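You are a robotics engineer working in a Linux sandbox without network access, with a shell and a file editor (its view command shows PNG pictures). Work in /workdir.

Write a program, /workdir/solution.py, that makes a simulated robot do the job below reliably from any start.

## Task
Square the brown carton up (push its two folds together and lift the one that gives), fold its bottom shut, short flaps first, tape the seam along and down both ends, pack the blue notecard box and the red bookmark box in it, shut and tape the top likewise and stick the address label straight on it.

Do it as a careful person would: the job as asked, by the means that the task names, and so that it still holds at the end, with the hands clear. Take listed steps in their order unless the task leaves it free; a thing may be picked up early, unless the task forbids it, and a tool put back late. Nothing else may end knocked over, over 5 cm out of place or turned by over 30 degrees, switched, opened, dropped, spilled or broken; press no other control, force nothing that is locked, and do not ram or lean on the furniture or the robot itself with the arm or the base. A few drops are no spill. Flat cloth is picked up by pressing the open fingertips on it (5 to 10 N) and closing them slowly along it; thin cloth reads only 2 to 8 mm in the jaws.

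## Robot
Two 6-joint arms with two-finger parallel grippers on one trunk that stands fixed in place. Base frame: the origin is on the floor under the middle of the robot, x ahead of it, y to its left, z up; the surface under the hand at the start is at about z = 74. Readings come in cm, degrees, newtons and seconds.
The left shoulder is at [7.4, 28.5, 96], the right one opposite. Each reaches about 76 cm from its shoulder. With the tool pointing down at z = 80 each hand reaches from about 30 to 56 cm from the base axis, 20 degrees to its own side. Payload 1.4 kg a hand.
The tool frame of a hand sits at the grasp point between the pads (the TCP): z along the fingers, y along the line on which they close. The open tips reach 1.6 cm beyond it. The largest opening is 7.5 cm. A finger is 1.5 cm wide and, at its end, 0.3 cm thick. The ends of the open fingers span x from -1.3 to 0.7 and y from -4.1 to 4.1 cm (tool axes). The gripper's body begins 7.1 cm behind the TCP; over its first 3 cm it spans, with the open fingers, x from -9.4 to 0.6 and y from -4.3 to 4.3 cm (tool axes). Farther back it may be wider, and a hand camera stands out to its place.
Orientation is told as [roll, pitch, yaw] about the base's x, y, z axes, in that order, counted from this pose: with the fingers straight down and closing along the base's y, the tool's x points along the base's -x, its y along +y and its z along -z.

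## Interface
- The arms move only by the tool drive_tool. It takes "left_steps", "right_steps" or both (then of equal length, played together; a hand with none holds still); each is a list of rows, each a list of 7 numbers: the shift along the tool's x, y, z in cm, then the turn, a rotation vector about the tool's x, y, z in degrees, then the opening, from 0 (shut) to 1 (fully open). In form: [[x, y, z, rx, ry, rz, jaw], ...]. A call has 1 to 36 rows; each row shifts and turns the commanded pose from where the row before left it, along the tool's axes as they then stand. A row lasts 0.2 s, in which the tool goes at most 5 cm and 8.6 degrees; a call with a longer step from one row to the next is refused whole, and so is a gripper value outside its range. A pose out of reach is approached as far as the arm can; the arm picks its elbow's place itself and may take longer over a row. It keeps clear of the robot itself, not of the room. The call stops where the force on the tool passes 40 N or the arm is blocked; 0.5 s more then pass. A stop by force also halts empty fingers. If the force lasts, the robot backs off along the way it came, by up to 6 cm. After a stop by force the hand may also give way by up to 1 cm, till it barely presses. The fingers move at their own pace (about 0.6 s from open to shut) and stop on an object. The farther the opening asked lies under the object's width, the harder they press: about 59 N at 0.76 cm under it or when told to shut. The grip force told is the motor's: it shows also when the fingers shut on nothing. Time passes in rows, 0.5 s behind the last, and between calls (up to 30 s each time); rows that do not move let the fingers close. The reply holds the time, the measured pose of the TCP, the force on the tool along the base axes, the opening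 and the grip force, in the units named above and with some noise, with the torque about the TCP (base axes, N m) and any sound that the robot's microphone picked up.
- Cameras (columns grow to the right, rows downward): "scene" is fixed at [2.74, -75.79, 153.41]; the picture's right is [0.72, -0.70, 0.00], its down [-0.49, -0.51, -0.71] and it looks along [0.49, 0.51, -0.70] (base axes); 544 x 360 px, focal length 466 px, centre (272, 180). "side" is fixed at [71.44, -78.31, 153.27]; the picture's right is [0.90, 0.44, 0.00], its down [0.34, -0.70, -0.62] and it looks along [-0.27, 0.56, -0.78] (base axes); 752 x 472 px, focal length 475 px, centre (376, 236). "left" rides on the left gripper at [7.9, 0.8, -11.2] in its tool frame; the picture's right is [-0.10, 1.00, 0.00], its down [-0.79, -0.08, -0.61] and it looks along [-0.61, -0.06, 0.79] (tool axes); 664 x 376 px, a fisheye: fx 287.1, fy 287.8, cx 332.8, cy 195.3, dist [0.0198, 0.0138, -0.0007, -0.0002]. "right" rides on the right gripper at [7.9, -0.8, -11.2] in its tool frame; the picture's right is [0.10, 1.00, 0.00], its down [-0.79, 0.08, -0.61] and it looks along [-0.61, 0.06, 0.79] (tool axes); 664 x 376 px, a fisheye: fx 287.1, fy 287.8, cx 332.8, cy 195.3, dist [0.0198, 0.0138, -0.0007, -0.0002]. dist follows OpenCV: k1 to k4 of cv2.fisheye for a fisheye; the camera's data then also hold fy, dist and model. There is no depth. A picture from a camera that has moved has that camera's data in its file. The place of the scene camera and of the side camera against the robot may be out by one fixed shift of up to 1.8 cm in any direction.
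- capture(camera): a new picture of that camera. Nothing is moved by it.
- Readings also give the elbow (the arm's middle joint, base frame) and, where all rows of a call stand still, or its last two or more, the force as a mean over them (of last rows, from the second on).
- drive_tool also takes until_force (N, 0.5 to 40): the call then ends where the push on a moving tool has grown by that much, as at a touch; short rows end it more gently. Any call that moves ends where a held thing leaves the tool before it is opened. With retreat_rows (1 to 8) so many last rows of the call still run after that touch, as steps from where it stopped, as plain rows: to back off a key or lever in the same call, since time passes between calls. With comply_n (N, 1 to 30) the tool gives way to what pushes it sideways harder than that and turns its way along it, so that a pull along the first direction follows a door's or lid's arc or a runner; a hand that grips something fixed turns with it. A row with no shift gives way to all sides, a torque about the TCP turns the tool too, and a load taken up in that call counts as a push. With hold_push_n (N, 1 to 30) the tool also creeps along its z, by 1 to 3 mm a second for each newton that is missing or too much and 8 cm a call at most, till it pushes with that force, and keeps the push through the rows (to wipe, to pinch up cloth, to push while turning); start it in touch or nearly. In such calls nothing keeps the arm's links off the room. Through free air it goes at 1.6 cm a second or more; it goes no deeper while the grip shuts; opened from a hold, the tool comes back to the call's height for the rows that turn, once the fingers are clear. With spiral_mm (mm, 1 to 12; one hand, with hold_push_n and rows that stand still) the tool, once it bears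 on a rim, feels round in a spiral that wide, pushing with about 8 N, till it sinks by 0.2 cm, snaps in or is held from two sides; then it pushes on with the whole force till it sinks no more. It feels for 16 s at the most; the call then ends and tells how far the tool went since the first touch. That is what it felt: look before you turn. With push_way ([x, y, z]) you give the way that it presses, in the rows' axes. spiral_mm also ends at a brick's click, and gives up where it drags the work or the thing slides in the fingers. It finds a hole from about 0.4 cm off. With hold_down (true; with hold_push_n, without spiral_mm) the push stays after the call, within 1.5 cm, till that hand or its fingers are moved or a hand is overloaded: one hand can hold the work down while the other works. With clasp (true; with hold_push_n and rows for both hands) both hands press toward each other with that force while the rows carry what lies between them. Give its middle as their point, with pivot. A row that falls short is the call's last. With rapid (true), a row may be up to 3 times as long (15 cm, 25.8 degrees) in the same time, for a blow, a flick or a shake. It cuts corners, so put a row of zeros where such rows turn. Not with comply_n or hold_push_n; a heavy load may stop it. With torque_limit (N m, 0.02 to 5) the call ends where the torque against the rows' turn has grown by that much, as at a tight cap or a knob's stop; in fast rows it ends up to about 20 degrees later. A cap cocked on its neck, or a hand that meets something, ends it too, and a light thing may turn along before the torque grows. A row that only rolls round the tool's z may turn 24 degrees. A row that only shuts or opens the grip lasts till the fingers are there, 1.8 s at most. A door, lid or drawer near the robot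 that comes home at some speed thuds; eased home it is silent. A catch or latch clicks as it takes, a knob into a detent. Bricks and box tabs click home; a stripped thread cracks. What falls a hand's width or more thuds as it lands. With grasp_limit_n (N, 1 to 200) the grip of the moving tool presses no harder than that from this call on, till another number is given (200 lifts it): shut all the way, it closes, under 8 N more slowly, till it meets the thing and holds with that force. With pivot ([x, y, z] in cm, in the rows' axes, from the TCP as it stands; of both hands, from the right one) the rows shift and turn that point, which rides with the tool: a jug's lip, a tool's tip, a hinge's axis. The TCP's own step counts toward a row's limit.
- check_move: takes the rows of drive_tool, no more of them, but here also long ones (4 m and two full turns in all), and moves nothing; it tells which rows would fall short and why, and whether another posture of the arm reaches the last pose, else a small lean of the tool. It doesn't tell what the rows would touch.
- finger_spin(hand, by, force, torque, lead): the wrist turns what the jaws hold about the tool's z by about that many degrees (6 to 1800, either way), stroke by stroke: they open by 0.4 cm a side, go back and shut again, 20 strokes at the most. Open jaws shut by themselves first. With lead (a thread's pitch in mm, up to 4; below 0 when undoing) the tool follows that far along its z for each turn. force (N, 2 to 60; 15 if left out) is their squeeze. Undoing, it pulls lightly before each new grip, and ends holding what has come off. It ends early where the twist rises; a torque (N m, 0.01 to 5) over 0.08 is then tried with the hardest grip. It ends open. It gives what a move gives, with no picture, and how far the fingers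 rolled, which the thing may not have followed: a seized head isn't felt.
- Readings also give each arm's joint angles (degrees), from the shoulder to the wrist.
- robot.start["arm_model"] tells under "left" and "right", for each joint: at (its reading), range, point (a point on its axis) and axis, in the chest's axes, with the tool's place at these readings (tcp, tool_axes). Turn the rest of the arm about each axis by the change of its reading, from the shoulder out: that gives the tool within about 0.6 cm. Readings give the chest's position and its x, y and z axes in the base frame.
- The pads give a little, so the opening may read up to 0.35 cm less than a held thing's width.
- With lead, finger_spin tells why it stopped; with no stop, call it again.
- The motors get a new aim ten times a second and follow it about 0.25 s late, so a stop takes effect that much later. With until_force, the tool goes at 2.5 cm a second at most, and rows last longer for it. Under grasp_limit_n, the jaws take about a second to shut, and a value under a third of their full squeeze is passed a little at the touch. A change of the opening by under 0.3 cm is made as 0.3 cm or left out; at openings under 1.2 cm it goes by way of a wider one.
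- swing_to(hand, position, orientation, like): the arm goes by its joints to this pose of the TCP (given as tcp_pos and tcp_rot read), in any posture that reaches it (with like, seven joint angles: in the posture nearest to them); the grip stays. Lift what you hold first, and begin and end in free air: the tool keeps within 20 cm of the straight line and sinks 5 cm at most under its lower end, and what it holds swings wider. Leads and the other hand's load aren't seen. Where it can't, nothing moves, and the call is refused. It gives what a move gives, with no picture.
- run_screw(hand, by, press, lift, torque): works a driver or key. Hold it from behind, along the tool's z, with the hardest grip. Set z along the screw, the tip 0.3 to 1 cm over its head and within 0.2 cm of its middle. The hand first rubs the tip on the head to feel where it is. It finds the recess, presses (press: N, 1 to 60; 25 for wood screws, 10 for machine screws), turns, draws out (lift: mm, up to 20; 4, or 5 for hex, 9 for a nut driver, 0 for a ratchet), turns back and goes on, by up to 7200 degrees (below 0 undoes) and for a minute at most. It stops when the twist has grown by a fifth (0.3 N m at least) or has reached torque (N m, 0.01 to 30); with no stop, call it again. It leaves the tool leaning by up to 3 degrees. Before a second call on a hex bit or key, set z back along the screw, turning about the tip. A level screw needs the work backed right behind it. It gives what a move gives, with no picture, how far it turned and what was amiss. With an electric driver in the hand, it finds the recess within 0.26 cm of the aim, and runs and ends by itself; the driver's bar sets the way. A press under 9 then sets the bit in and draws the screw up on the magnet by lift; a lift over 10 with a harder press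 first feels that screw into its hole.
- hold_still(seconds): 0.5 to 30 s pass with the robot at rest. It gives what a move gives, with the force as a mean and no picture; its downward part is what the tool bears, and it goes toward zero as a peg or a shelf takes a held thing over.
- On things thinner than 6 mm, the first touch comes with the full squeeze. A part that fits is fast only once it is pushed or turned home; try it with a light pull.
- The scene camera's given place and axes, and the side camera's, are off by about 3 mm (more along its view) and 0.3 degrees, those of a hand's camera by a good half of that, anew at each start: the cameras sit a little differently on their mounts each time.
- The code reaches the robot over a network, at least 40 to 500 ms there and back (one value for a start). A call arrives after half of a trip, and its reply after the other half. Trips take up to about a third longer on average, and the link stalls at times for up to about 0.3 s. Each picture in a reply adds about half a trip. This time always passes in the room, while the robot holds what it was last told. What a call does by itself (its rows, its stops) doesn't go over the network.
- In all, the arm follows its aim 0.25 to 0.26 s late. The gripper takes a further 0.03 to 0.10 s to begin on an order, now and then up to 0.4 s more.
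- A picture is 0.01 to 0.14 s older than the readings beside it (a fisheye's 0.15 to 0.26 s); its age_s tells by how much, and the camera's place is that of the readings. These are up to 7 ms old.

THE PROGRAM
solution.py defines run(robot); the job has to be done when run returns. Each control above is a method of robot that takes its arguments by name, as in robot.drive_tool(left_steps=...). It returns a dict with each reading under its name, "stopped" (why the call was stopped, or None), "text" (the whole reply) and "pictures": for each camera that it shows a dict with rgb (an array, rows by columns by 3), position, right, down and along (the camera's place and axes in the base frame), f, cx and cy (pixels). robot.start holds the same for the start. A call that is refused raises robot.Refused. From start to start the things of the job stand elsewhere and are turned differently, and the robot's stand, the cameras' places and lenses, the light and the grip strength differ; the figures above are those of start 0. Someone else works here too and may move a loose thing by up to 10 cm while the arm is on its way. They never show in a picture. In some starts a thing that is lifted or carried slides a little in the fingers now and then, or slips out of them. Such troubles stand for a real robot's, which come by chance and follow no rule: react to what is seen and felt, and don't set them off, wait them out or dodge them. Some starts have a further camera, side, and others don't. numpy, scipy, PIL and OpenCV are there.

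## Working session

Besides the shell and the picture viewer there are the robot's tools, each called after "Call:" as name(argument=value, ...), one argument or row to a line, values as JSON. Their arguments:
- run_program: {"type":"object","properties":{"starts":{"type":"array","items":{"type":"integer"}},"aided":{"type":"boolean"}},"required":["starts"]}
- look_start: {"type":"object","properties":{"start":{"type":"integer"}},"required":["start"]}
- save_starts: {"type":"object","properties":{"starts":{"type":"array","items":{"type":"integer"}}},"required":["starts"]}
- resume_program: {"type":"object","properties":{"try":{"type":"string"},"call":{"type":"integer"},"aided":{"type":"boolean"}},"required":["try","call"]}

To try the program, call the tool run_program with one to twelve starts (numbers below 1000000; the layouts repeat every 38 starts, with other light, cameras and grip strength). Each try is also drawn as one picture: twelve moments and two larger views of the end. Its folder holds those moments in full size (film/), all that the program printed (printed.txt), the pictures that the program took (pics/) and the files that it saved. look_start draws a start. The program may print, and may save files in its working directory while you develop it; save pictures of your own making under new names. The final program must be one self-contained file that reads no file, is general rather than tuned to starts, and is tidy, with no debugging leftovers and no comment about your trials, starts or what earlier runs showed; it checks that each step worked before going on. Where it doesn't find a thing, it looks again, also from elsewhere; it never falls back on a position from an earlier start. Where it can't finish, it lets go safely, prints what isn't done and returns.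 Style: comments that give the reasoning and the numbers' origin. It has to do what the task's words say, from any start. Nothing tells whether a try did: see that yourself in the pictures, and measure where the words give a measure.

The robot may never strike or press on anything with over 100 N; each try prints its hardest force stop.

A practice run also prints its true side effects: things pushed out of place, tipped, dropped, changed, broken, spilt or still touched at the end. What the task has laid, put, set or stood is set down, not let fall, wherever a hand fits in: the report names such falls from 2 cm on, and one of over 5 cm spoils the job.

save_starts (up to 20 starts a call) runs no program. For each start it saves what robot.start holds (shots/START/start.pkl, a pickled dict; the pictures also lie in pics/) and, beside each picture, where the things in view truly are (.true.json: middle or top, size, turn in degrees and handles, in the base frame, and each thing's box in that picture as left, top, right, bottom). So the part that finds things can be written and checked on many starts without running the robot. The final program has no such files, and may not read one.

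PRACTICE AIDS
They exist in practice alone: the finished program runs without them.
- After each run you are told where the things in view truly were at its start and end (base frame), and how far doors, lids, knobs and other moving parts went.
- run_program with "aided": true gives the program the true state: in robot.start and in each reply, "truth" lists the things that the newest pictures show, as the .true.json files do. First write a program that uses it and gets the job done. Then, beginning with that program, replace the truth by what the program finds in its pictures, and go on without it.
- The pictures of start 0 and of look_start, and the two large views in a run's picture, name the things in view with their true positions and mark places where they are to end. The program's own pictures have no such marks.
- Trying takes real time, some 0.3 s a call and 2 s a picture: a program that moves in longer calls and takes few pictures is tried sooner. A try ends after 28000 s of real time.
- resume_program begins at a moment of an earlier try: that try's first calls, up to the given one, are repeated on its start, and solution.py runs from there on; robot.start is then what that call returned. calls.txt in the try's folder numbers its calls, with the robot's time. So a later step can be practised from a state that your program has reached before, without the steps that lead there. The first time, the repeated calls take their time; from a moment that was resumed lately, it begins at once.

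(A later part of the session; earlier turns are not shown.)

```bash
cd /workdir; wc -l src/*.py; cat src/75_turn.py; cat src/90_job.py; ls x | tail -20
```

```text
  101 src/00_head.py
  365 src/10_arm.py
  200 src/20_eyes.py
  255 src/30_shapes.py
  229 src/40_room.py
  173 src/50_carry.py
  204 src/60_square.py
  207 src/65_flaps.py
  112 src/70_tape.py
   80 src/75_turn.py
   39 src/90_job.py
 1965 total


# ---------------------------------------------------------------- turning the carton over

# Ways to press a hand on an end wall: its slant off the wall's normal, the side that it comes from
# (0: the shut end, 90: the near long wall), and its roll. Only the very ends of the fingers have
# much friction, so to lift the carton the slant must stay under 40 degrees.
GRIPPING = list(product([35], (60, 70, 50, 80, 30, 0), (0, 180)))
# To slide the carton it is enough that the left hand grips and the right one presses it against that.
BACKING = list(product((45, 55, 65), (60, 80), [270]))


def clasping(carton, hand, style, force=0.0, off=0.0):
    """Fingertips on the wall at the centre of weight; spread, they keep the carton from swinging."""
    (slant, around, roll), (d, n, u) = style, carton.turn.T
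    out, whence = d if hand == "left" else -d, u * cos(around) + n * sin(around)
    point = carton.place - 0.5 * u + out * ((LENGTH + CARD) / 2 + 0.4 + off)
    return tips_at(point, axes(-out * cos(slant) - whence * sin(slant), whence) @ turned(Z * roll),
                   0.7 * (style in GRIPPING), -force * out)


def clasp_style(work, hand, poses):
    def rate(style):
        way = [clasping(pose, hand, style) for pose in poses]
        ends = [clasping(pose, hand, style, off=2.5) for pose in (poses[0], poses[-1])]
        return min(work.ease(without=["carton"], **{hand: way + ends}), work.ease(poses[0], **{hand: way[0]}))

    slides = np.isclose(poses[0].place[2], poses[-1].place[2])
    return roomiest(GRIPPING + BACKING * int(slides and hand == "right"), rate)


def room_to_clasp(work, poses):
    room = min(work.gap_round(pose) + 1.5 + max(0, 1 - work.gap_round(poses[0])) for pose in poses[1:])
    for hand in HANDS[::-1]:
        if room > -1:
            room = min(room, clasp_style(work, hand, poses)[1])
    return room


def clasp(work, poses):
    """Take the carton between both hands through the poses."""
    arms, styles = work.arms, {hand: clasp_style(work, hand, poses)[0] for hand in HANDS}

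    def both(carton, *how):
        return {hand: clasping(carton, hand, styles[hand], *how) for hand in HANDS}

    work.travel(**both(poses[0], 0, 2.5))
    # It weighs 1 N; 8 N gives friction to spare and leaves the walls flat.
    arms.move(step=1, **together([both(poses[0], force) for force in (0, 8)]))
    arms.move(step=1, turn=3, **together([both(pose, 8) for pose in poses]))
    arms.move(step=1, **together([both(poses[-1]), both(poses[-1], 0, 2.5)]))
    work.note(poses[-1])


def laying(standing, place):
    """The carton on its way from standing on its open flaps to lying with them towards the robot."""
    way = []
    for k in np.linspace(0, 1, 7):
        pose = replace(tipped(standing.place + k * (place - standing.place), standing.yaw, 90 * k - 90, 90), upper=SHUT)
        way.append(replace(pose, place=pose.place + (TABLE + 1.5 - np.concatenate(pose.parts())[:, 2].min()) * Z))
    return [standing, *way, replace(way[-1], place=way[-1].place - 1.5 * Z)]


def lay_down(work):
    """Slide the carton to where both hands can tip it over and one can then raise it, and tip it."""
    def rate(spot):
        standing = laid(work.carton, *spot)
        way = laying(standing, standing.place)
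        room = min(work.over_table(standing.box().corners()) + 2, room_to_clasp(work, way))
        if room > -1:
            room = min(room, room_to_clasp(work, sliding(work.carton, standing)),
                       roomiest(PINCHES, lambda pinch: work.ease(way[-1], **{pinch[0]: taking_long(way[-1], pinch)}))[1])
        return room

    spots = sorted(product(work.edge + np.arange(9, 28, 3), range(-22, 0, 4), (95, 85, 105)),
                   key=lambda spot: np.linalg.norm(spot[:2] - work.carton.place[:2]))
    standing = laid(work.carton, *choose("tip the carton over", spots, rate))
    clasp(work, sliding(work.carton, standing))
    standing = work.inspect((2, 2, 4, 2))
    clasp(work, laying(standing, standing.place))


# ---------------------------------------------------------------- the job

def square(work):
    for push in (17, 24):
        bring_flat(work)
        square_up(work, push)
        if work.inspect((1, 1, 4, 12)).corner > 65:
            return
    raise Failed("the carton does not stay open")


def room_to_close(work, carton, enough):
    """The least room that folding and taping would leave there; the tests end once it is too little."""
    shut, gun = replace(carton, upper=SHUT), {"right": TAPING.load(GUN)}
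    tests = (lambda: 2 * work.over_table(carton.box().corners()) + 2,
             lambda: work.gap_round(carton, GUN.name),
             lambda: short_style(work, "left", carton, carton)[1],
             lambda: work.ease(shut, without=[GUN.name], loads=gun, right=rolling(carton, TAPING, TAPE_RUN)),
             lambda: long_style(work, carton, "right")[1] + 0.5,
             lambda: long_style(work, carton, "left")[1],
             lambda: short_style(work, "right", carton, carton)[1],
             lambda: hold_for(work, carton)[1] - 1.5)
    room = np.inf
    for test in tests:
        room = min(room, test())
        if room < enough:
            break
    return room


def closing_places(work, on_flaps):
    """Places for the standing carton at which it can be folded and taped, the best first."""
    spots = sorted(product(work.edge + np.arange(9, 30, 2), range(-26, -3, 2), (128, 122, 134)),
                   key=lambda s: np.linalg.norm((vec(s) - (42 if on_flaps else 45, -14, 128)) * (1, 1, 0.3)))
    for enough in (2, 1, 0):
        cartons = (standing_carton(spot[:2], spot[2], on_flaps) for spot in spots)
        yield from (carton for carton in cartons if room_to_close(work, carton, enough) > enough)
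e.py
```

```bash
cd /workdir; cat src/00_head.py src/10_arm.py
```

```text
"""Square a flat carton up, close and tape its bottom, pack it, close and tape its top, label it.

Lengths are in cm, angles in degrees, forces in N, all in the robot's base frame.
"""
import re
from dataclasses import dataclass, field, replace
from functools import partial
from itertools import combinations, islice, product

import cv2
import numpy as np
from scipy.optimize import least_squares
from scipy.spatial.transform import Rotation

X, Y, Z = np.eye(3)
HANDS = ("left", "right")
TABLE = 74.0


class Failed(Exception):
    """A step did not work; the message says what was missing."""


class Slipped(Failed):
    """What a hand carried has left its fingers."""


# ---------------------------------------------------------------- geometry

def vec(*values):
    return np.array(values if len(values) > 1 else values[0], float)


def unit(v):
    return vec(v) / np.linalg.norm(v)


def sin(degrees):
    return np.sin(np.radians(degrees))


def cos(degrees):
    return np.cos(np.radians(degrees))


def wrap(degrees, period=360):
    return (degrees + period / 2) % period - period / 2


def heading(v):
    return np.degrees(np.arctan2(v[1], v[0]))


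def level(degrees):
    """The level direction with that heading."""
    return vec(cos(degrees), sin(degrees), 0)


def turned(turn):
    """The matrix of a rotation vector given in degrees."""
    return Rotation.from_rotvec(vec(turn), degrees=True).as_matrix()


def turn_of(matrix):
    return Rotation.from_matrix(matrix).as_rotvec(degrees=True)


def axes(z, x):
    """Tool axes with z along the fingers and x as near to the given x as can be."""
    z = unit(z)
    x = unit(x - z * (z @ x))
    return np.c_[x, np.cross(z, x), z]


DOWN = np.diag([-1.0, 1.0, -1.0])


def pointing(towards, tilt, roll=0):
    """Fingers tilted from straight down towards a heading; at roll 0 the camera is behind them."""
    return turned(Z * towards) @ turned(-Y * tilt) @ DOWN @ turned(Z * roll)


@dataclass
class Box:
    centre: np.ndarray
    axes: np.ndarray
    half: np.ndarray

    def distance(self, points):
        out = np.abs((points - self.centre) @ self.axes) - self.half
        return np.linalg.norm(np.maximum(out, 0), axis=-1) + np.minimum(out.max(axis=-1), 0)

    def corners(self):
        signs = vec([(x, y, z) for x in (-1, 1) for y in (-1, 1) for z in (-1, 1)])
        return self.centre + (signs * self.half) @ self.axes.T


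def on_table(place, yaw, size):
    return Box(vec(place[0], place[1], TABLE + size[2] / 2), turned(Z * yaw), vec(size) / 2)


# ---------------------------------------------------------------- the arms

# Lengths and limits as robot.start["arm_model"] gives them. The joints are counted alike for
# both arms: heading, shoulder, elbow, wrist pitch, wrist yaw (0 = straight), roll.
UPPER_ARM, FOREARM, ELBOW_SET, WRIST_LINK = 26.4, 25.23, 13.76, 7.42
TCP_FROM_WRIST = vec(4.46, 0, 16.6)
LOWEST = vec(-140, -88, 15, -88, -88, -118)
HIGHEST = vec(140, 118, 175, 88, 88, 118)
# N cm per degree: how far the joints trail their command under a load.
STIFFNESS = vec(140, 140, 140, 18, 18, 18)
# Beyond that, gears and links give by this share more, which the readings do not show.
UNREAD_GIVE = 0.046
TIP = vec(0, 0, 1.6)
OPENING = 7.5
# The beam that carries the arms, and the mast on it.
TRUNK = (Box(vec(0, 0, 84), np.eye(3), vec(15, 45, 5)), Box(vec(-6, 0, 130), np.eye(3), vec(4, 4, 45)))


@dataclass
class Mount:
    """Where an arm's shoulder stands, how it leans, and by how much each joint's reading is off."""
    place: np.ndarray
    turn: np.ndarray = field(default_factory=lambda: np.eye(3))
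    offsets: np.ndarray = field(default_factory=lambda: np.zeros(6))


# What the robot believes of itself; its readings and commands are in these terms.
BELIEVED = {"left": Mount(vec(6, 30, 96)), "right": Mount(vec(6, -30, 96))}


def joints_for(mount, place, turn):
    wrist = (place - turn @ TCP_FROM_WRIST - mount.place) @ mount.turn
    turn = mount.turn.T @ turn
    out = level(heading(wrist))
    fingers = turn[:, 2]
    pitch = np.arctan2(fingers @ out, -fingers[2])
    reach = wrist @ out - 2 - WRIST_LINK * np.sin(pitch)
    height = wrist[2] + WRIST_LINK * np.cos(pitch)
    span = (reach ** 2 + height ** 2 - UPPER_ARM ** 2 - FOREARM ** 2) / (2 * UPPER_ARM * FOREARM)
    bend = np.arccos(np.clip(span, -1, 1))
    lean = np.arctan2(reach, height) - np.arctan2(FOREARM * np.sin(bend),
                                                  UPPER_ARM + FOREARM * np.cos(bend))
    back = -out * np.cos(pitch) - Z * np.sin(pitch)
    yaw = np.arcsin(np.clip(fingers[1] * out[0] - fingers[0] * out[1], -1, 1))
    roll = np.arctan2(turn[:, 0] @ np.cross(fingers, back), turn[:, 0] @ back)
    q = np.degrees([0, lean, bend, np.pi - pitch - lean - bend, yaw, roll])
    return q + vec(heading(wrist), 0, ELBOW_SET, -ELBOW_SET, 0, 0) - mount.offsets


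def slack(q):
    """Degrees left to the nearest joint limit; below 0 the pose is out of reach."""
    return np.minimum(q - LOWEST, HIGHEST - q).min(axis=-1)


class Posture:
    """Where the links are, for one set of joint angles or a whole array of them."""

    def __init__(self, mount, q):
        a = np.moveaxis(q + mount.offsets, -1, 0)[..., None]
        ahead, left, up = mount.turn.T
        out = ahead * cos(a[0]) + left * sin(a[0])
        side = np.cross(up, out)

        def in_plane(from_up):
            return out * sin(from_up) + up * cos(from_up)

        self.root = mount.place
        self.shoulder = mount.place + 2 * out
        self.elbow = self.shoulder + UPPER_ARM * in_plane(a[1])
        self.forearm_root = self.elbow + 6 * in_plane(a[1] + a[2] - 90)
        self.knuckle = self.elbow + FOREARM * in_plane(a[1] + a[2] - ELBOW_SET)
        link = in_plane(a[1] + a[2] + a[3])
        self.front = in_plane(a[1] + a[2] + a[3] - 90)
        self.wrist = self.knuckle + WRIST_LINK * link
        z = link * cos(a[4]) + side * sin(a[4])
        x = -self.front * cos(a[5]) - np.cross(z, self.front) * sin(a[5])
        self.turn = np.stack([x, np.cross(z, x), z], axis=-1)
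        self.place = self.wrist + self.turn @ TCP_FROM_WRIST
        self.joint_axes = (up, side, side, side, self.front, z)

    def torques(self, force, point):
        pivots = (self.root, self.shoulder, self.elbow, self.knuckle, self.wrist, self.wrist)
        return vec([axis @ np.cross(point - pivot, force) for axis, pivot in zip(self.joint_axes, pivots)])

    def sag(self):
        """How far the arm's own weight turns each joint without its reading showing it."""
        weights = ((13, (self.shoulder + self.elbow) / 2, 2), (12, (self.elbow + self.knuckle) / 2, 3),
                   (4, self.wrist, 4), (10, self.wrist + self.turn @ vec(1, 0, 5), 6))
        torque = sum(self.torques(-weight * Z, point) * (np.arange(6) < joints)
                     for weight, point, joints in weights)
        return UNREAD_GIVE * torque / STIFFNESS

    def balls(self, in_hand):
        """Centres and radii of balls that fill the arm; in_hand lists those of the tool."""
        links = [(self.shoulder + (self.elbow - self.shoulder) * k, 4.5) for k in (0.3, 0.55, 0.8, 1)]
        links += [(self.forearm_root + (self.knuckle - self.forearm_root) * k, 3.8)
                  for k in np.linspace(0, 1, 6)]
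        links += [(self.wrist + 6 * self.front, 4.3), (self.knuckle + 4 * self.front, 3)]
        held = self.place[..., None, :] + in_hand[:, :3] @ np.swapaxes(self.turn, -1, -2)
        centres = np.concatenate([np.stack([c for c, _ in links], axis=-2), held], axis=-2)
        return centres, np.r_[[r for _, r in links], in_hand[:, 3]]


def hand_balls(jaw):
    """The gripper as balls (x, y, z, radius in the tool frame): wedge fingers, body, camera."""
    gap = jaw * OPENING / 2
    balls = [(-4.46, 0, z, 3.2) for z in (-11, -14, -17)]
    balls += [(2, 0, -12.5, 1), (4.5, 0, -12.5, 1), (8.3, 0, -12.6, 2.1)]
    balls += [(x, y, -8.6, 1.9) for x in (-7.9, -4.4, -0.9) for y in (-2.8, 2.8)]
    for s in (-1, 1):
        balls += [(-0.2, s * (gap + 0.15), 0.9, 0.7), (-0.6, s * (gap + 0.3), -0.8, 1.1)]
        balls += [(x, s * (0.8 * gap + 0.5), -3, 1.3) for x in (-0.6, -2.6)]
        balls += [(x, s * (0.6 * gap + 0.9), -5.6, 1.5) for x in (-0.8, -4.4)]
    return vec(balls)


# So many of an arm's balls come before those of the fingers.
ABOVE_FINGERS = 24


def gap_to(balls, boxes):
    centres, radii = balls
    # The first two balls, next to the shoulder, always lie close to the trunk.
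    gaps = [(box.distance(centres[..., 2:, :]) - radii[2:]).min(axis=-1) for box in TRUNK]
    return np.min(gaps + [(box.distance(centres) - radii).min(axis=-1) for box in boxes], axis=0)


def gap_between(first, second):
    apart = np.linalg.norm(first[0][..., None, :] - second[0][..., None, :, :], axis=-1)
    return (apart - first[1][:, None] - second[1]).min(axis=(-1, -2))


def other_than(hand):
    return HANDS[hand == "left"]


@dataclass
class Aim:
    """A pose for the TCP, the jaws' opening, and a force to exert through a point in the tool's frame."""
    place: np.ndarray
    turn: np.ndarray
    jaw: float = None
    force: np.ndarray = field(default_factory=lambda: np.zeros(3))
    contact: np.ndarray = field(default_factory=TIP.copy)

    def shifted(self, by):
        return replace(self, place=self.place + by)

    def backed(self, by):
        return Aim(self.place - by * self.turn[:, 2], self.turn, self.jaw)

    def towards(self, other, k):
        return Aim(self.place + k * (other.place - self.place),
                   self.turn @ turned(k * turn_of(self.turn.T @ other.turn)),
                   other.jaw, self.force + k * (other.force - self.force), other.contact)

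    @property
    def tip(self):
        return self.place + self.turn @ TIP


def tips_at(point, turn, jaw=None, force=(0, 0, 0)):
    return Aim(point - turn @ TIP, turn, jaw, vec(force))


@dataclass
class Load:
    """What a hand carries, in its tool frame."""
    weight: float = 0.0
    centre: np.ndarray = field(default_factory=lambda: np.zeros(3))
    balls: np.ndarray = field(default_factory=lambda: np.zeros((0, 4)))


class Arms:
    """Moves the arms to absolute poses, allowing for their softness and keeping clear of things."""

    def __init__(self, robot):
        self.robot = robot
        self.reply = robot.start
        self.mount = dict(BELIEVED)
        self.load = {hand: Load() for hand in HANDS}
        self.command = {hand: self.reading(hand) for hand in HANDS}
        self.aim = {hand: self.measured(hand) for hand in HANDS}
        self.random = np.random.default_rng(0)
        self.heard = ""

    def reading(self, hand):
        turn = Rotation.from_euler("xyz", self.reply[hand + "_tcp_rot"], degrees=True).as_matrix()
        return Aim(vec(self.reply[hand + "_tcp_pos"]), turn @ DOWN, min(1.0, self.width(hand) / OPENING))

    def bent_joints(self, hand, reading):
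        """The joint angles behind a reading, with what they give unseen under weight and load."""
        q, commanded = (joints_for(BELIEVED[hand], a.place, a.turn) for a in (reading, self.command[hand]))
        return q + Posture(BELIEVED[hand], q).sag() + UNREAD_GIVE * (q - commanded)

    def measured(self, hand):
        """Where the tool truly is."""
        reading = self.reading(hand)
        posture = Posture(self.mount[hand], self.bent_joints(hand, reading))
        return Aim(posture.place, posture.turn, reading.jaw)

    def width(self, hand):
        return max(0.0, self.reply[hand + "_grip_width"])

    def joints(self, hand, aim=None):
        aim = aim or self.aim[hand]
        return joints_for(self.mount[hand], aim.place, aim.turn)

    def command_for(self, hand, aim):
        """The joints are springs: to exert a force, command them that far beyond the pose."""
        q = self.joints(hand, aim)
        if slack(q) < -1:
            raise Failed(f"the {hand} hand cannot reach {aim.place.round()}")
        posture, load = Posture(self.mount[hand], q), self.load[hand]
        torque = posture.torques(aim.force, aim.place + aim.turn @ aim.contact)
        torque += posture.torques(load.weight * Z, aim.place + aim.turn @ load.centre)
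        q = q - posture.sag() + (1 + UNREAD_GIVE) * torque / STIFFNESS
        posture = Posture(BELIEVED[hand], np.clip(q, LOWEST + 1.5, HIGHEST - 1.5))
        return Aim(posture.place, posture.turn, aim.jaw)

    def move(self, step=2.0, turn=6.0, options=None, **ways):
        """Run through lists of aims, one list a hand, together; False if the robot stopped early."""
        ways = {hand: way if isinstance(way, list) else [way] for hand, way in ways.items()}
        rows = {hand: [] for hand in ways}
        last = {hand: (self.aim[hand], self.command[hand]) for hand in ways}
        for aims in zip(*ways.values()):
            new, count = {}, 1
            for hand, aim in zip(ways, aims):
                aim = replace(aim, jaw=last[hand][0].jaw) if aim.jaw is None else aim
                new[hand] = (aim, self.command_for(hand, aim))
                before, after = last[hand][1], new[hand][1]
                count = max(count, np.linalg.norm(after.place - before.place) / step,
                            np.linalg.norm(turn_of(before.turn.T @ after.turn)) / turn)
            count = int(np.ceil(count - 1e-6))
            for hand in ways:
                rows[hand] += [tuple(a.towards(b, k / count) for a, b in zip(last[hand], new[hand]))
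                               for k in range(1, count + 1)]
            last = new
        for first in range(0, len(rows[hand]), 36):
            pressing = {other: aim for other, aim in self.aim.items() if other not in ways and aim.force.any()}
            if self.send({hand: r[first:first + 36] for hand, r in rows.items()}, options or {}):
                continue
            stop = self.reply["stopped"] or ""
            if "left the tool" not in stop:
                return False
            if any(self.load[hand].weight for hand in ways if hand in stop or len(ways) == 1):
                raise Slipped(stop)
            # The robot also says so when card that lay between open fingers moves away.
            row = re.search(r"row (\d+)", stop)
            done = min(first + (int(row[1]) if row else 36), len(rows[hand]) - 1)
            ways = {hand: [aim for aim, _ in r[done:]] for hand, r in rows.items()}
            return self.move(step, turn, options, **ways, **{h: [aim] * len(ways[hand]) for h, aim in pressing.items()})
        return True

    def send(self, rows, options):
        steps = {}
        for hand, pairs in rows.items():
            steps[hand + "_steps"] = []
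            for aim, command in pairs:
                before = self.command[hand]
                row = [*((command.place - before.place) @ before.turn),
                       *turn_of(before.turn.T @ command.turn), command.jaw]
                steps[hand + "_steps"].append([float(v) for v in row])
                self.aim[hand], self.command[hand] = aim, command
        self.reply = self.robot.drive_tool(**steps, **options)
        self.heard += str(self.reply.get("heard") or "")
        stopped = self.reply["stopped"] or any("out of reach" in key for key in self.reply)
        if stopped:
            # After a stop the robot counts its rows from where the tools stand.
            for hand in HANDS if self.reply["stopped"] else rows:
                self.command[hand] = replace(self.reading(hand), jaw=self.aim[hand].jaw)
                self.aim[hand] = replace(self.measured(hand), jaw=self.aim[hand].jaw)
        return not stopped

    def grip(self, hand, jaw, **options):
        """Open or shut the jaws and return what they then hold."""
        self.move(options=options, **{hand: replace(self.aim[hand], jaw=jaw)})
        return self.width(hand)

    def balls(self, hand, q, jaw=None, load=None):
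        in_hand = hand_balls(self.aim[hand].jaw if jaw is None else jaw)
        return Posture(self.mount[hand], q).balls(np.r_[in_hand, (load or self.load[hand]).balls])

    def clearance(self, hand, q, boxes, jaw=None):
        """The least gap between that arm, at joint angles q, and the boxes, the trunk and its twin."""
        balls, other = self.balls(hand, q, jaw), other_than(hand)
        return np.minimum(gap_to(balls, boxes), gap_between(balls, self.balls(other, self.joints(other))))

    def ease(self, boxes, touched=(), loads=None, **ways):
        """The room in cm that the ways would leave; 4 degrees of a joint or 0.5 cm of reach count as 1.

        The fingers and their load may meet the touched boxes, and the hand come 2 cm closer to them.
        """
        room, balls = np.inf, []
        for hand, way in ways.items():
            way = way if isinstance(way, list) else [way]
            q = vec([self.joints(hand, aim) for aim in way])
            unreached = (UPPER_ARM + FOREARM) * (1 - cos((q[:, 2].min() - ELBOW_SET) / 2))
            room = min(room, slack(q).min() / 4, 2 * unreached)
            if room < 0:
                return room - 5
            centres, radii = self.balls(hand, q, max(aim.jaw or 0 for aim in way), (loads or {}).get(hand))
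            balls.append((centres, radii))
            room = min(room, gap_to(balls[-1], boxes).min(),
                       gap_to((centres[:, :ABOVE_FINGERS], radii[:ABOVE_FINGERS] - 2), touched).min())
        return min(room, gap_between(*balls).min()) if len(balls) == 2 else room

    def route(self, hand, goal, boxes, jaw, margin):
        """Joint-space corners of a short way to the goal that keeps the margin, or None."""
        start = self.joints(hand)
        lever = vec(1, 1, 0.8, 0.5, 0.45, 0.3)
        ends = [(q, self.clearance(hand, q, boxes, jaw) - 0.3) for q in (start, goal)]

        def length(a, b):
            return np.linalg.norm((a - b) * lever, axis=-1)

        def free(a, b):
            q = np.linspace(a, b, int(length(a, b) / 2.5) + 2)
            # Close to its ends the way may be as tight as they are.
            need = np.min([gap + 0.12 * length(q, end) for end, gap in ends], axis=0)
            return (self.clearance(hand, q, boxes, jaw) >= np.minimum(need, margin)).all()

        if free(start, goal):
            return [start, goal]
        for spread in (15, 30, 45):
            mix = self.random.uniform(-0.1, 1.1, (400, 1))
            via = start + mix * (goal - start) + self.random.normal(0, spread, (400, 6))
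            via = via[slack(via) > 6]
            via = via[self.clearance(hand, via, boxes, jaw) > margin]
            via = via[np.argsort(length(via, start) + length(via, goal))][:70]
            near, far = [], []
            for q in via:
                from_start, to_goal = free(start, q), free(q, goal)
                if from_start and to_goal:
                    return [start, q, goal]
                near += [q] * bool(from_start)
                far += [q] * bool(to_goal)
            pairs = sorted(((a, b) for a in near for b in far),
                           key=lambda p: length(start, p[0]) + length(*p) + length(p[1], goal))
            for a, b in pairs[:80]:
                if free(a, b):
                    return [start, a, b, goal]
        return None

    def travel(self, hand, aim, boxes):
        """Go through free air to the aim."""
        goal = self.joints(hand, aim)
        if slack(goal) < 0:
            raise Failed(f"the {hand} hand cannot reach {aim.place.round()}")
        jaw = self.aim[hand].jaw if aim.jaw is None else aim.jaw
        widest = max(jaw, self.aim[hand].jaw)
        for _ in range(3):
            # The tool cuts corners and trails its command by up to 2 cm in a quick move.
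            corners = self.route(hand, goal, boxes, widest, 3) or self.route(hand, goal, boxes, widest, 1)
            if corners is None:
                break
            way = []
            for a, b in zip(corners, corners[1:]):
                posture = Posture(self.mount[hand], np.linspace(a, b, int(np.abs(a - b).max() / 4) + 2)[1:])
                way += [Aim(p, t, jaw) for p, t in zip(posture.place, posture.turn)]
            if self.move(step=4.5, turn=8.4, **{hand: way}):
                return
        raise Failed(f"the {hand} hand finds no free way to {aim.place.round()}")
```

```bash
cd /workdir; cat src/20_eyes.py src/30_shapes.py
```

```text
# ---------------------------------------------------------------- the cameras

class View:
    """A picture with its camera's place, axes (right, down, along) and lens."""

    def __init__(self, camera, picture):
        self.camera = camera
        self.rgb = picture["rgb"]
        self.place = vec(picture["position"])
        self.turn = Rotation.from_matrix(np.c_[picture["right"], picture["down"], picture["along"]]).as_matrix()
        self.focal = vec(picture["f"], picture.get("fy", picture["f"]))
        self.middle = vec(picture["cx"], picture["cy"])
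        self.bend = [*picture["dist"][::-1], 1] if picture.get("model") == "fisheye" else None
        # Pixels that show the robot itself or what it holds.
        self.hidden = np.zeros(self.rgb.shape[:2], np.uint8)
        self.joints = None
        self.table_tint, self.table_light = np.zeros(3), 4.6

    def pixels(self, points):
        p = (points - self.place) @ self.turn
        if self.bend is None:
            return self.middle + self.focal * p[..., :2] / np.maximum(p[..., 2:], 1e-3)
        across = np.linalg.norm(p[..., :2], axis=-1, keepdims=True) + 1e-9
        angle = np.arctan2(across, p[..., 2:])
        return self.middle + self.focal * p[..., :2] / across * angle * np.polyval(self.bend, angle ** 2)

    def sample(self, points):
        """The colours seen at a grid of points, and where the view of them is free."""
        at = self.pixels(points).astype(np.float32)
        colours = cv2.remap(self.rgb.astype(np.float32), at, None, cv2.INTER_LINEAR)
        free = cv2.remap(1 - self.hidden.astype(np.float32), at, None, cv2.INTER_LINEAR) > 0.99
        rays = points - self.place
        # A fisheye's picture ends in a black rim some 62 degrees off its axis.
        return colours, free & (rays @ self.turn[:, 2] > cos(60) * np.linalg.norm(rays, axis=-1))

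    def hide(self, centres, radii):
        around = np.arange(0, 360, 24)[:, None]
        for centre, radius in zip(centres, radii):
            ray = centre - self.place
            far = np.linalg.norm(ray)
            if far > radius + 0.3 and ray @ self.turn[:, 2] > 0:
                a, b, _ = axes(ray, self.turn[:, 0] + 1e-3).T
                rim = centre + (a * cos(around) + b * sin(around)) * radius / np.sqrt(1 - (radius / far) ** 2)
                cv2.fillPoly(self.hidden, [np.clip(self.pixels(rim), -3000, 3000).astype(np.int32)], 1)


class Eyes:
    """Takes pictures and puts their cameras where they truly are."""

    def __init__(self, robot, arms):
        self.robot, self.arms = robot, arms
        pictures = robot.start["pictures"]
        self.fixed = [camera for camera in ("scene", "side") if camera in pictures]
        # Each camera's place and axes, as told and as found: in its tool's frame, or else the room's.
        self.told = {}
        for camera in (*HANDS, *self.fixed):
            view = View(camera, pictures.get(camera) or robot.capture(camera=camera)["pictures"][camera])
            tool = arms.reading(camera) if camera in HANDS else Aim(np.zeros(3), np.eye(3))
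            self.told[camera] = ((view.place - tool.place) @ tool.turn, tool.turn.T @ view.turn)
        self.seat = dict(self.told)

    def take(self, camera):
        view = View(camera, self.robot.capture(camera=camera)["pictures"][camera])
        if camera in HANDS:
            place, turn = self.told[camera]
            turn = view.turn @ turn.T
            view.joints = self.arms.bent_joints(camera, Aim(view.place - turn @ place, turn))
        self.locate(view)
        for hand in HANDS:
            own = hand == camera
            joints = view.joints if own else self.arms.joints(hand, self.arms.measured(hand))
            centres, radii = self.arms.balls(hand, joints, self.arms.reading(hand).jaw)
            view.hide(centres, radii + (0.35 if own else 1.2))
        table_in(view)
        return view

    def locate(self, view):
        view.place, view.turn = self.seat[view.camera]
        if view.camera in HANDS:
            tool = Posture(self.arms.mount[view.camera], view.joints)
            view.place, view.turn = tool.place + tool.turn @ view.place, tool.turn @ view.turn


def tint_and_light(colours):
    """Log colour split into a part that shade does not change and the brightness."""
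    logs = np.log(colours + 6)
    light = logs.mean(axis=-1)
    return logs - light[..., None], light


# ---------------------------------------------------------------- calibration

# The readings of the arms are off by some degrees a joint, which puts the fingers centimetres
# from where they are believed to be. The table's mottled top serves as a target: the same spot,
# seen from many postures, has to come out at the same place.
PER_CM = 3
PLAN = np.stack(np.broadcast_arrays(*np.ix_(np.arange(14, 96, 1 / PER_CM), np.arange(-78, 54, 1 / PER_CM)),
                                    TABLE), axis=-1)
# Postures of the right arm (the left one mirrors them) in which each joint takes widely different
# angles while the camera looks at the table and the hand stays 15 cm above it.
SURVEY = vec((-25, 6, 84, 75, -18, -6), (-26, -26, 147, -3, 31, -86), (-24, -12, 130, 48, 70, -1),
             (-19, 18, 116, 65, 53, 100), (3, 24, 68, 73, -11, 67), (34, 42, 43, 69, 5, -102),
             (55, 22, 111, 61, -45, -96), (63, 21, 115, 27, -74, -61))
MIRROR = {"left": vec(-1, 1, 1, 1, -1, -1), "right": np.ones(6)}


def table_in(view):
    """On the plan's grid: the brightness seen and where that is bare table. Notes the table's colour."""
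    colours, free = view.sample(PLAN)
    rays = PLAN - view.place
    free &= -rays[..., 2] > 0.4 * np.linalg.norm(rays, axis=-1)
    tint, light = tint_and_light(colours)
    grey = free & (np.abs(tint).max(axis=-1) < 0.25) & (light > 3) & (light < 5.3)
    if grey.sum() < 300:
        return light, np.zeros_like(grey)
    view.table_tint, view.table_light = np.median(tint[grey], axis=0), np.median(light[grey])
    bare = free & (np.abs(tint - view.table_tint).max(axis=-1) < 0.1) & (np.abs(light - view.table_light) < 0.6)
    return light, cv2.erode(bare.astype(np.uint8), np.ones((5, 5), np.uint8)) > 0


def mottling(view):
    light, bare = table_in(view)
    bare = bare.astype(np.float32)
    fine, coarse = (cv2.GaussianBlur(light * bare, (0, 0), cm * PER_CM)
                    / (cv2.GaussianBlur(bare, (0, 0), cm * PER_CM) + 1e-4) for cm in (0.25, 1.2))
    return np.clip(fine - coarse, -0.07, 0.07) * bare, bare


def same_spots(first, second, reach):
    """Pairs of places on the plan at which two pictures show the same 8 cm patch of table."""
    half, reach, pitch = 4 * PER_CM, int(reach * PER_CM), 5 * PER_CM
    size = 2 * half + 1
    shared = np.minimum(*(cv2.blur(bare, (size, size)) for _, bare in (first, second))) > 0.85
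    first, second = np.pad(first[0], half), np.pad(second[0], half + reach)
    pairs = []
    for i, j in np.argwhere(shared[::pitch, ::pitch]) * pitch:
        likeness = cv2.matchTemplate(second[i:i + size + 2 * reach, j:j + size + 2 * reach],
                                     first[i:i + size, j:j + size], cv2.TM_CCOEFF_NORMED)
        a, b = np.unravel_index(likeness.argmax(), likeness.shape)
        if likeness[a, b] > 0.65 and 0 < a < 2 * reach and 0 < b < 2 * reach:
            low, top, high = np.c_[likeness[a - 1:a + 2, b], likeness[a, b - 1:b + 2]]
            peak = vec(a, b) - reach + (high - low) / (2 * (2 * top - low - high) + 1e-9)
            pairs.append((PLAN[i, j], PLAN[i, j] + np.r_[peak, 0] / PER_CM))
    return vec(pairs).reshape(-1, 2, 3)


def calibrate(eyes, views):
    """Find the arms' mounts and the cameras' seats. Returns the matches and their median error."""
    cameras = [*HANDS, *eyes.fixed]
    # Expected errors in cm and degrees. An arm: joint offsets, shoulder's place, its lean.
    # A camera: place and turn. Each picture's joints may have some play of their own.
    spread = [[3] * 6 + [0.7] * 3 + [1] * 2] * 2 + [[0.15] * 3 + [0.2] * 3] * 2
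    spread += [[1] * 3 + [0.3] * 3] * len(eyes.fixed) + [[0.08] * 6 * len(views)]
    cuts, spread = np.cumsum([len(s) for s in spread])[:-1], np.concatenate(spread)

    def placed(guess):
        parts = np.split(guess * spread, cuts)
        for hand, e in zip(HANDS, parts):
            eyes.arms.mount[hand] = Mount(BELIEVED[hand].place + e[6:9], turned([*e[9:], 0]), e[:6])
        places, turns = np.zeros((len(views), 3)), np.zeros((len(views), 3, 3))
        for camera, e in zip(cameras, parts[2:]):
            place, turn = eyes.seat[camera] = eyes.told[camera][0] + e[:3], turned(e[3:]) @ eyes.told[camera][1]
            own = [k for k, view in enumerate(views) if view.camera == camera]
            if camera in HANDS:
                tool = Posture(eyes.arms.mount[camera],
                               vec([views[k].joints for k in own]) + parts[-1].reshape(-1, 6)[own])
                place, turn = tool.place + tool.turn @ place, tool.turn @ turn
            places[own], turns[own] = place, turn
        return places, turns

    def misses(guess):
        places, turns = placed(guess)
        directions = np.einsum("nkij,nkj->nki", turns[pairs], rays)
        stretch = (TABLE - places[pairs][..., 2]) / directions[..., 2]
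        spots = places[pairs] + directions * stretch[..., None]
        # Divided by the stretch, or the fit would gain by shrinking the whole scene.
        return (spots[:, 0, :2] - spots[:, 1, :2]) / stretch.mean(axis=1)[:, None]

    def costs(guess):
        e = misses(guess) / tolerance
        return np.r_[(e / (1 + (e ** 2).sum(axis=1, keepdims=True) / 2) ** 0.4).ravel(), guess]

    guess = np.zeros(len(spread))
    for reach, tolerance in ((8, 1), (3, 0.25), (1.2, 0.07)):
        patterns = [mottling(view) for view in views]
        pairs, rays = [], []
        for i, j in combinations(range(len(views)), 2):
            spots = same_spots(patterns[i], patterns[j], reach)
            if len(spots) >= 3:
                pairs += [(i, j)] * len(spots)
                rays += [[(spot - views[k].place) @ views[k].turn for spot, k in zip(two, (i, j))]
                         for two in spots]
        if len(pairs) < 30:
            return len(pairs), np.inf
        pairs, rays = np.array(pairs), vec(rays)
        guess = least_squares(costs, guess, max_nfev=20).x
        for view, place, turn in zip(views, *placed(guess)):
            view.place, view.turn = place, turn
    return len(pairs), np.median(np.abs(misses(guess)))

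# ---------------------------------------------------------------- shapes in pictures

def above(value, edge, soft=0.04):
    return np.clip((value - edge) / (2 * soft) + 0.5, 0, 1)


def colour_classes(colours, view):
    """How well each pixel fits each material, from 0 to 1.

    The table is neutral grey, so its colour in the same picture takes out the lamp and the camera.
    The edges lie midway between the materials' log colour ratios.
    """
    tint, light = tint_and_light(colours)
    tint, light = tint - view.table_tint, light - view.table_light
    redder, yellower = tint[..., 0] - tint[..., 1], tint[..., 1] - tint[..., 2]
    red = above(redder, 0.25, 0.08) * above(0.55 * redder, yellower)
    card = above(yellower, 0.15) * above(0.62, yellower) * above(yellower, 0.9 * redder)
    roll = above(yellower, 0.45, 0.1)
    blue = above(-redder - yellower, 0.2, 0.06)
    white = above(light, 0.45, 0.1) * above(0.14, np.abs(yellower)) * above(0.3, np.abs(redder))
    # Glare turns any material white, and the small boxes have white in their print.
    return {"card": np.maximum(card, 0.5 * white), "gun": np.max([red, roll, 0.65 * white], axis=0), "white": white,
            "blue": np.maximum(blue, 0.75 * white), "red": np.maximum(red, 0.75 * white)}


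class Sight:
    """What one picture says about a thing: a cut-out around it, each pixel for it or against it."""

    def __init__(self, view, centre, radius, material, table, others=()):
        ray = centre - view.place
        far = np.linalg.norm(ray)
        slope = min(1.4, radius / np.sqrt(max(far ** 2 - radius ** 2, 1)))
        self.place, self.turn = view.place, axes(ray, view.turn[:, 0] + 1e-3)
        self.focal = min(1.3 * view.focal[0], 130 / slope)
        self.half = int(self.focal * slope)
        steps = np.arange(-self.half, self.half + 1) / self.focal
        self.rays = np.stack(np.broadcast_arrays(steps, steps[:, None], 1), axis=-1) @ self.turn.T
        self.colours, free = view.sample(self.place + self.rays)
        for other in others:
            free &= self.cover(other.parts()) == 0
        votes = 2 * colour_classes(self.colours, view)[material] - 1
        # Beyond the table the room may have any colour, so there a match proves nothing.
        behind = self.place + self.rays * (TABLE - self.place[2]) / np.minimum(self.rays[..., 2:], -1e-3)
        votes = np.where(table.distance(behind) < 0.1, votes, np.minimum(votes, 0))
        self.votes = (votes * free).astype(np.float32)
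        # A pixel's area at the thing, with the sharper picture counting for more.
        self.weight = far / self.focal

    def cover(self, parts):
        mask = np.zeros(self.rays.shape[:2], np.uint8)
        p = (np.concatenate(parts) - self.place) @ self.turn
        pixels = (16 * (self.half + self.focal * p[:, :2] / np.maximum(p[:, 2:], 1))).astype(np.int32)
        first = 0
        for part in parts:
            cv2.fillConvexPoly(mask, cv2.convexHull(pixels[first:first + len(part)]), 1, cv2.LINE_8, 4)
            first += len(part)
        return mask

    def score(self, parts):
        return self.weight * float(np.vdot(self.votes, self.cover(parts)))


def agreement(sights, parts):
    """From -1 to 1, how far the pixels inside the outline show the thing, and the share seen at all."""
    masks = [sight.cover(parts) for sight in sights]
    seen = sum(s.weight * np.abs(s.votes[m > 0]).sum() for s, m in zip(sights, masks))
    whole = sum(s.weight * m.sum() for s, m in zip(sights, masks))
    return sum(sight.score(parts) for sight in sights) / (seen + 1), seen / (whole + 1)


def best_fit(sights, shape, spread):
    """The changes to a shape, expected to be about as large as spread, that suit the pictures best.

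    An evolution strategy: try a cloud of changes, then move and reshape the cloud towards the best.
    """
    random, size = np.random.default_rng(0), len(spread)
    middle, cloud = np.zeros(size), np.eye(size)
    for _ in range(14 + 2 * size):
        tries = random.multivariate_normal(middle, cloud, 16 + 4 * size)
        scores = []
        for one in tries:
            parts = shape(one * spread).parts()
            scores.append(sum(sight.score(parts) for sight in sights) - 0.5 * one @ one)
        best = tries[np.argsort(scores)[-4 - size:]] - middle
        middle, cloud = middle + best.mean(axis=0), 0.4 * cloud + 0.6 * best.T @ best / len(best)
    return shape(middle * spread)


def block(x, y, z):
    """The corners of a block between those limits."""
    return vec([(a, b, c) for a in x for b in y for c in z])


def drum(x, y, z, radius):
    return vec([(x + radius * cos(a), y + radius * sin(a), c) for a in range(0, 360, 20) for c in z])


@dataclass
class Thing:
    """A rigid thing: its outline as convex parts, and the box around it, in its own frame."""
    name: str
    material: str
    size: np.ndarray
    outline: list
    place: np.ndarray = field(default_factory=lambda: np.zeros(3))
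    turn: np.ndarray = field(default_factory=lambda: np.eye(3))

    def parts(self):
        return [self.place + part @ self.turn.T for part in self.outline]

    def box(self):
        return Box(self.place, self.turn, self.size / 2)

    def slid(self, change):
        return replace(self, place=self.place + (*change[:2], 0), turn=turned(Z * change[2]) @ self.turn)

    @property
    def yaw(self):
        return heading(self.turn[:, 0])


def brick(name, material, size, height=None):
    size = vec(size)
    return Thing(name, material, size, [block(*np.outer(size, (-0.5, 0.5)))],
                 Z * (TABLE + (height or size[2] / 2)))


def plan_votes(views, material, height, table):
    """On a 1 cm grid at that height: how far the pictures agree that the material is there."""
    grid = PLAN[::PER_CM, ::PER_CM] * (1, 1, 0) + Z * height
    total, count = np.zeros(grid.shape[:2]), np.zeros(grid.shape[:2])
    for view in views:
        colours, free = view.sample(grid)
        rays = grid - view.place
        weight = free * np.maximum(-rays[..., 2] / np.linalg.norm(rays, axis=-1) - 0.3, 0)
        total += weight * (2 * colour_classes(colours, view)[material] - 1)
        count += weight
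    votes = (total / (count + 0.05)).astype(np.float32)
    return grid, np.where(table.distance(PLAN[::PER_CM, ::PER_CM]) < 0.1, votes, np.minimum(votes, 0))


def search_plan(views, thing, table, others=()):
    """The place and turn, to about 1 cm and 5 degrees, at which the thing's plan fits best."""
    grid, votes = plan_votes(views, thing.material, thing.place[2], table)
    for other in others:
        for part in other.parts():
            corners = np.round(part[:, 1::-1] - grid[0, 0, 1::-1]).astype(np.int32)
            cv2.fillConvexPoly(votes, cv2.convexHull(corners), -0.5)
    half = int(max(np.linalg.norm(part[:, :2] - thing.place[:2], axis=1).max() for part in thing.parts())) + 3
    best = (-np.inf, None)
    for yaw in range(0, 360, 6):
        inside = np.zeros((2 * half + 1,) * 2, np.uint8)
        for part in thing.slid((0, 0, yaw)).parts():
            corners = np.round(part[:, 1::-1] - thing.place[1::-1] + half).astype(np.int32)
            cv2.fillConvexPoly(inside, cv2.convexHull(corners), 1)
        # The rim around it must not be of the same colour, or any larger patch would do.
        rim = cv2.dilate(inside, np.ones((5, 5), np.uint8)) - inside
        fit = cv2.filter2D(votes, -1, inside / inside.sum() - 0.5 * rim / rim.sum(),
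                           borderType=cv2.BORDER_CONSTANT)
        at = np.unravel_index(fit.argmax(), fit.shape)
        if fit[at] > best[0]:
            best = (fit[at], thing.slid((*(grid[at] - thing.place)[:2], yaw)))
    return best[1]


# ---------------------------------------------------------------- the things of the job

# Sizes are those of the things themselves. The carton: between the middles of its walls.
LENGTH, WIDTH, HEIGHT, CARD = 21.0, 14.4, 9.6, 0.35
# Per wall (two short, two long): its flaps' creases from mid-height, their length and width.
CREASE, FLAP, FLAP_WIDTH = vec(4.4, 4.4, 4.8, 4.8), vec(7.2, 7.2, 7.4, 7.4), vec(13.4, 13.4, 20.4, 20.4)


@dataclass
class Carton:
    """The axes run along the long walls, across them, and through the tube to its upper end.

    Walls and flaps are counted: short at +x, short at -x, long at +y, long at -y.
    A flap is at 0 degrees in line with its wall and at 90 when shut.
    """
    place: np.ndarray
    turn: np.ndarray
    corner: float = 90.0
    upper: np.ndarray = field(default_factory=lambda: np.zeros(4))
    lower: np.ndarray = field(default_factory=lambda: np.zeros(4))
    name = "carton"
    material = "card"

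    def walls(self):
        """Each wall's middle, the direction along it and its inward normal."""
        d, n, _ = self.turn.T
        short, out = n * sin(self.corner) - d * cos(self.corner), d * sin(self.corner) + n * cos(self.corner)
        middles = self.place + vec(d * LENGTH, -d * LENGTH, short * WIDTH, -short * WIDTH) / 2
        return middles, vec(short, short, d, d), vec(-out, out, -n, n)

    def parts(self):
        middles, along, inward = self.walls()
        u = self.turn[:, 2]
        plates = [(middles, along * vec(WIDTH, WIDTH, LENGTH, LENGTH)[:, None], CREASE[:, None] * 2 * u, inward)]
        for end, angles in ((u, self.upper[:, None]), (-u, self.lower[:, None])):
            reach = (end * cos(angles) + inward * sin(angles)) * FLAP[:, None]
            plates.append((middles + CREASE[:, None] * end + reach / 2, along * FLAP_WIDTH[:, None], reach,
                           inward * cos(angles) - end * sin(angles)))
        signs = block((-0.5, 0.5), (-0.5, 0.5), (-CARD / 2, CARD / 2))
        return [part for centres, *edges in plates for part in centres[:, None] + signs @ np.stack(edges, axis=1)]

    def hinge(self, k):
        """The middle of an upper flap's crease, and the way in which it folds."""
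        middles, _, inward = self.walls()
        return middles[k] + CREASE[k] * self.turn[:, 2], inward[k]

    def box(self):
        corners = (np.concatenate(self.parts()) - self.place) @ self.turn
        low, high = corners.min(axis=0), corners.max(axis=0)
        return Box(self.place + self.turn @ (low + high) / 2, self.turn, (high - low) / 2)

    def slid(self, change):
        return replace(self, place=self.place + (*change[:2], 0), turn=turned(Z * change[2]) @ self.turn)

    def bent(self, change):
        """Slid, with its corner angle changed, and the upper flaps if the change goes on."""
        corner = self.corner + change[3]
        rise = self.turn[2, 1] * WIDTH / 2 * (sin(corner) - sin(self.corner))
        return replace(self, place=self.place + rise * Z, corner=corner,
                       upper=self.upper + (change[4:] if len(change) > 4 else 0)).slid(change)

    @property
    def yaw(self):
        return heading(self.turn[:, 0])


def lying_carton(place, yaw, corner):
    """The tube on one of its long walls."""
    d = level(yaw)
    return Carton(vec(*place[:2], TABLE + CARD / 2 + WIDTH / 2 * sin(corner)), np.c_[d, Z, np.cross(d, Z)], corner)


def standing_carton(place, yaw, on_flaps):
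    """The tube on end: on its open flaps, or on its shut bottom."""
    if on_flaps:
        return Carton(vec(*place[:2], TABLE + CREASE[2] + FLAP[2]), turned(Z * yaw))
    return Carton(vec(*place[:2], TABLE + CREASE[2] + CARD / 2), turned(Z * yaw), lower=SHUT)


SHUT = np.full(4, 90.0)
# Two layers of card with a little air between them.
FLAT = 3.5
GOODS = (brick("blue notecard box", "blue", (5.4, 9.6, 3.2)), brick("red bookmark box", "red", (4.6, 12, 2.6)))
LABEL = brick("label", "white", (6.4, 9.6, 0.02), height=7.5)
FEEDER = brick("label feeder", None, (12, 11.8, 7.5))
# The leaflet leans back on a stand; its white lower margin is what is looked for.
LEAFLET_FOOT = brick("leaflet", "white", (1.5, 42, 1.5))
GUN = Thing("tape gun", "gun", vec(30.7, 12.5, 5.8),
            [drum(3.75, 0.85, (-2.35, 2.45), 5.4), block((-15.25, -3), (-2.8, -0.6), (-1.75, 1.75))], Z * (TABLE + 2.9))
```

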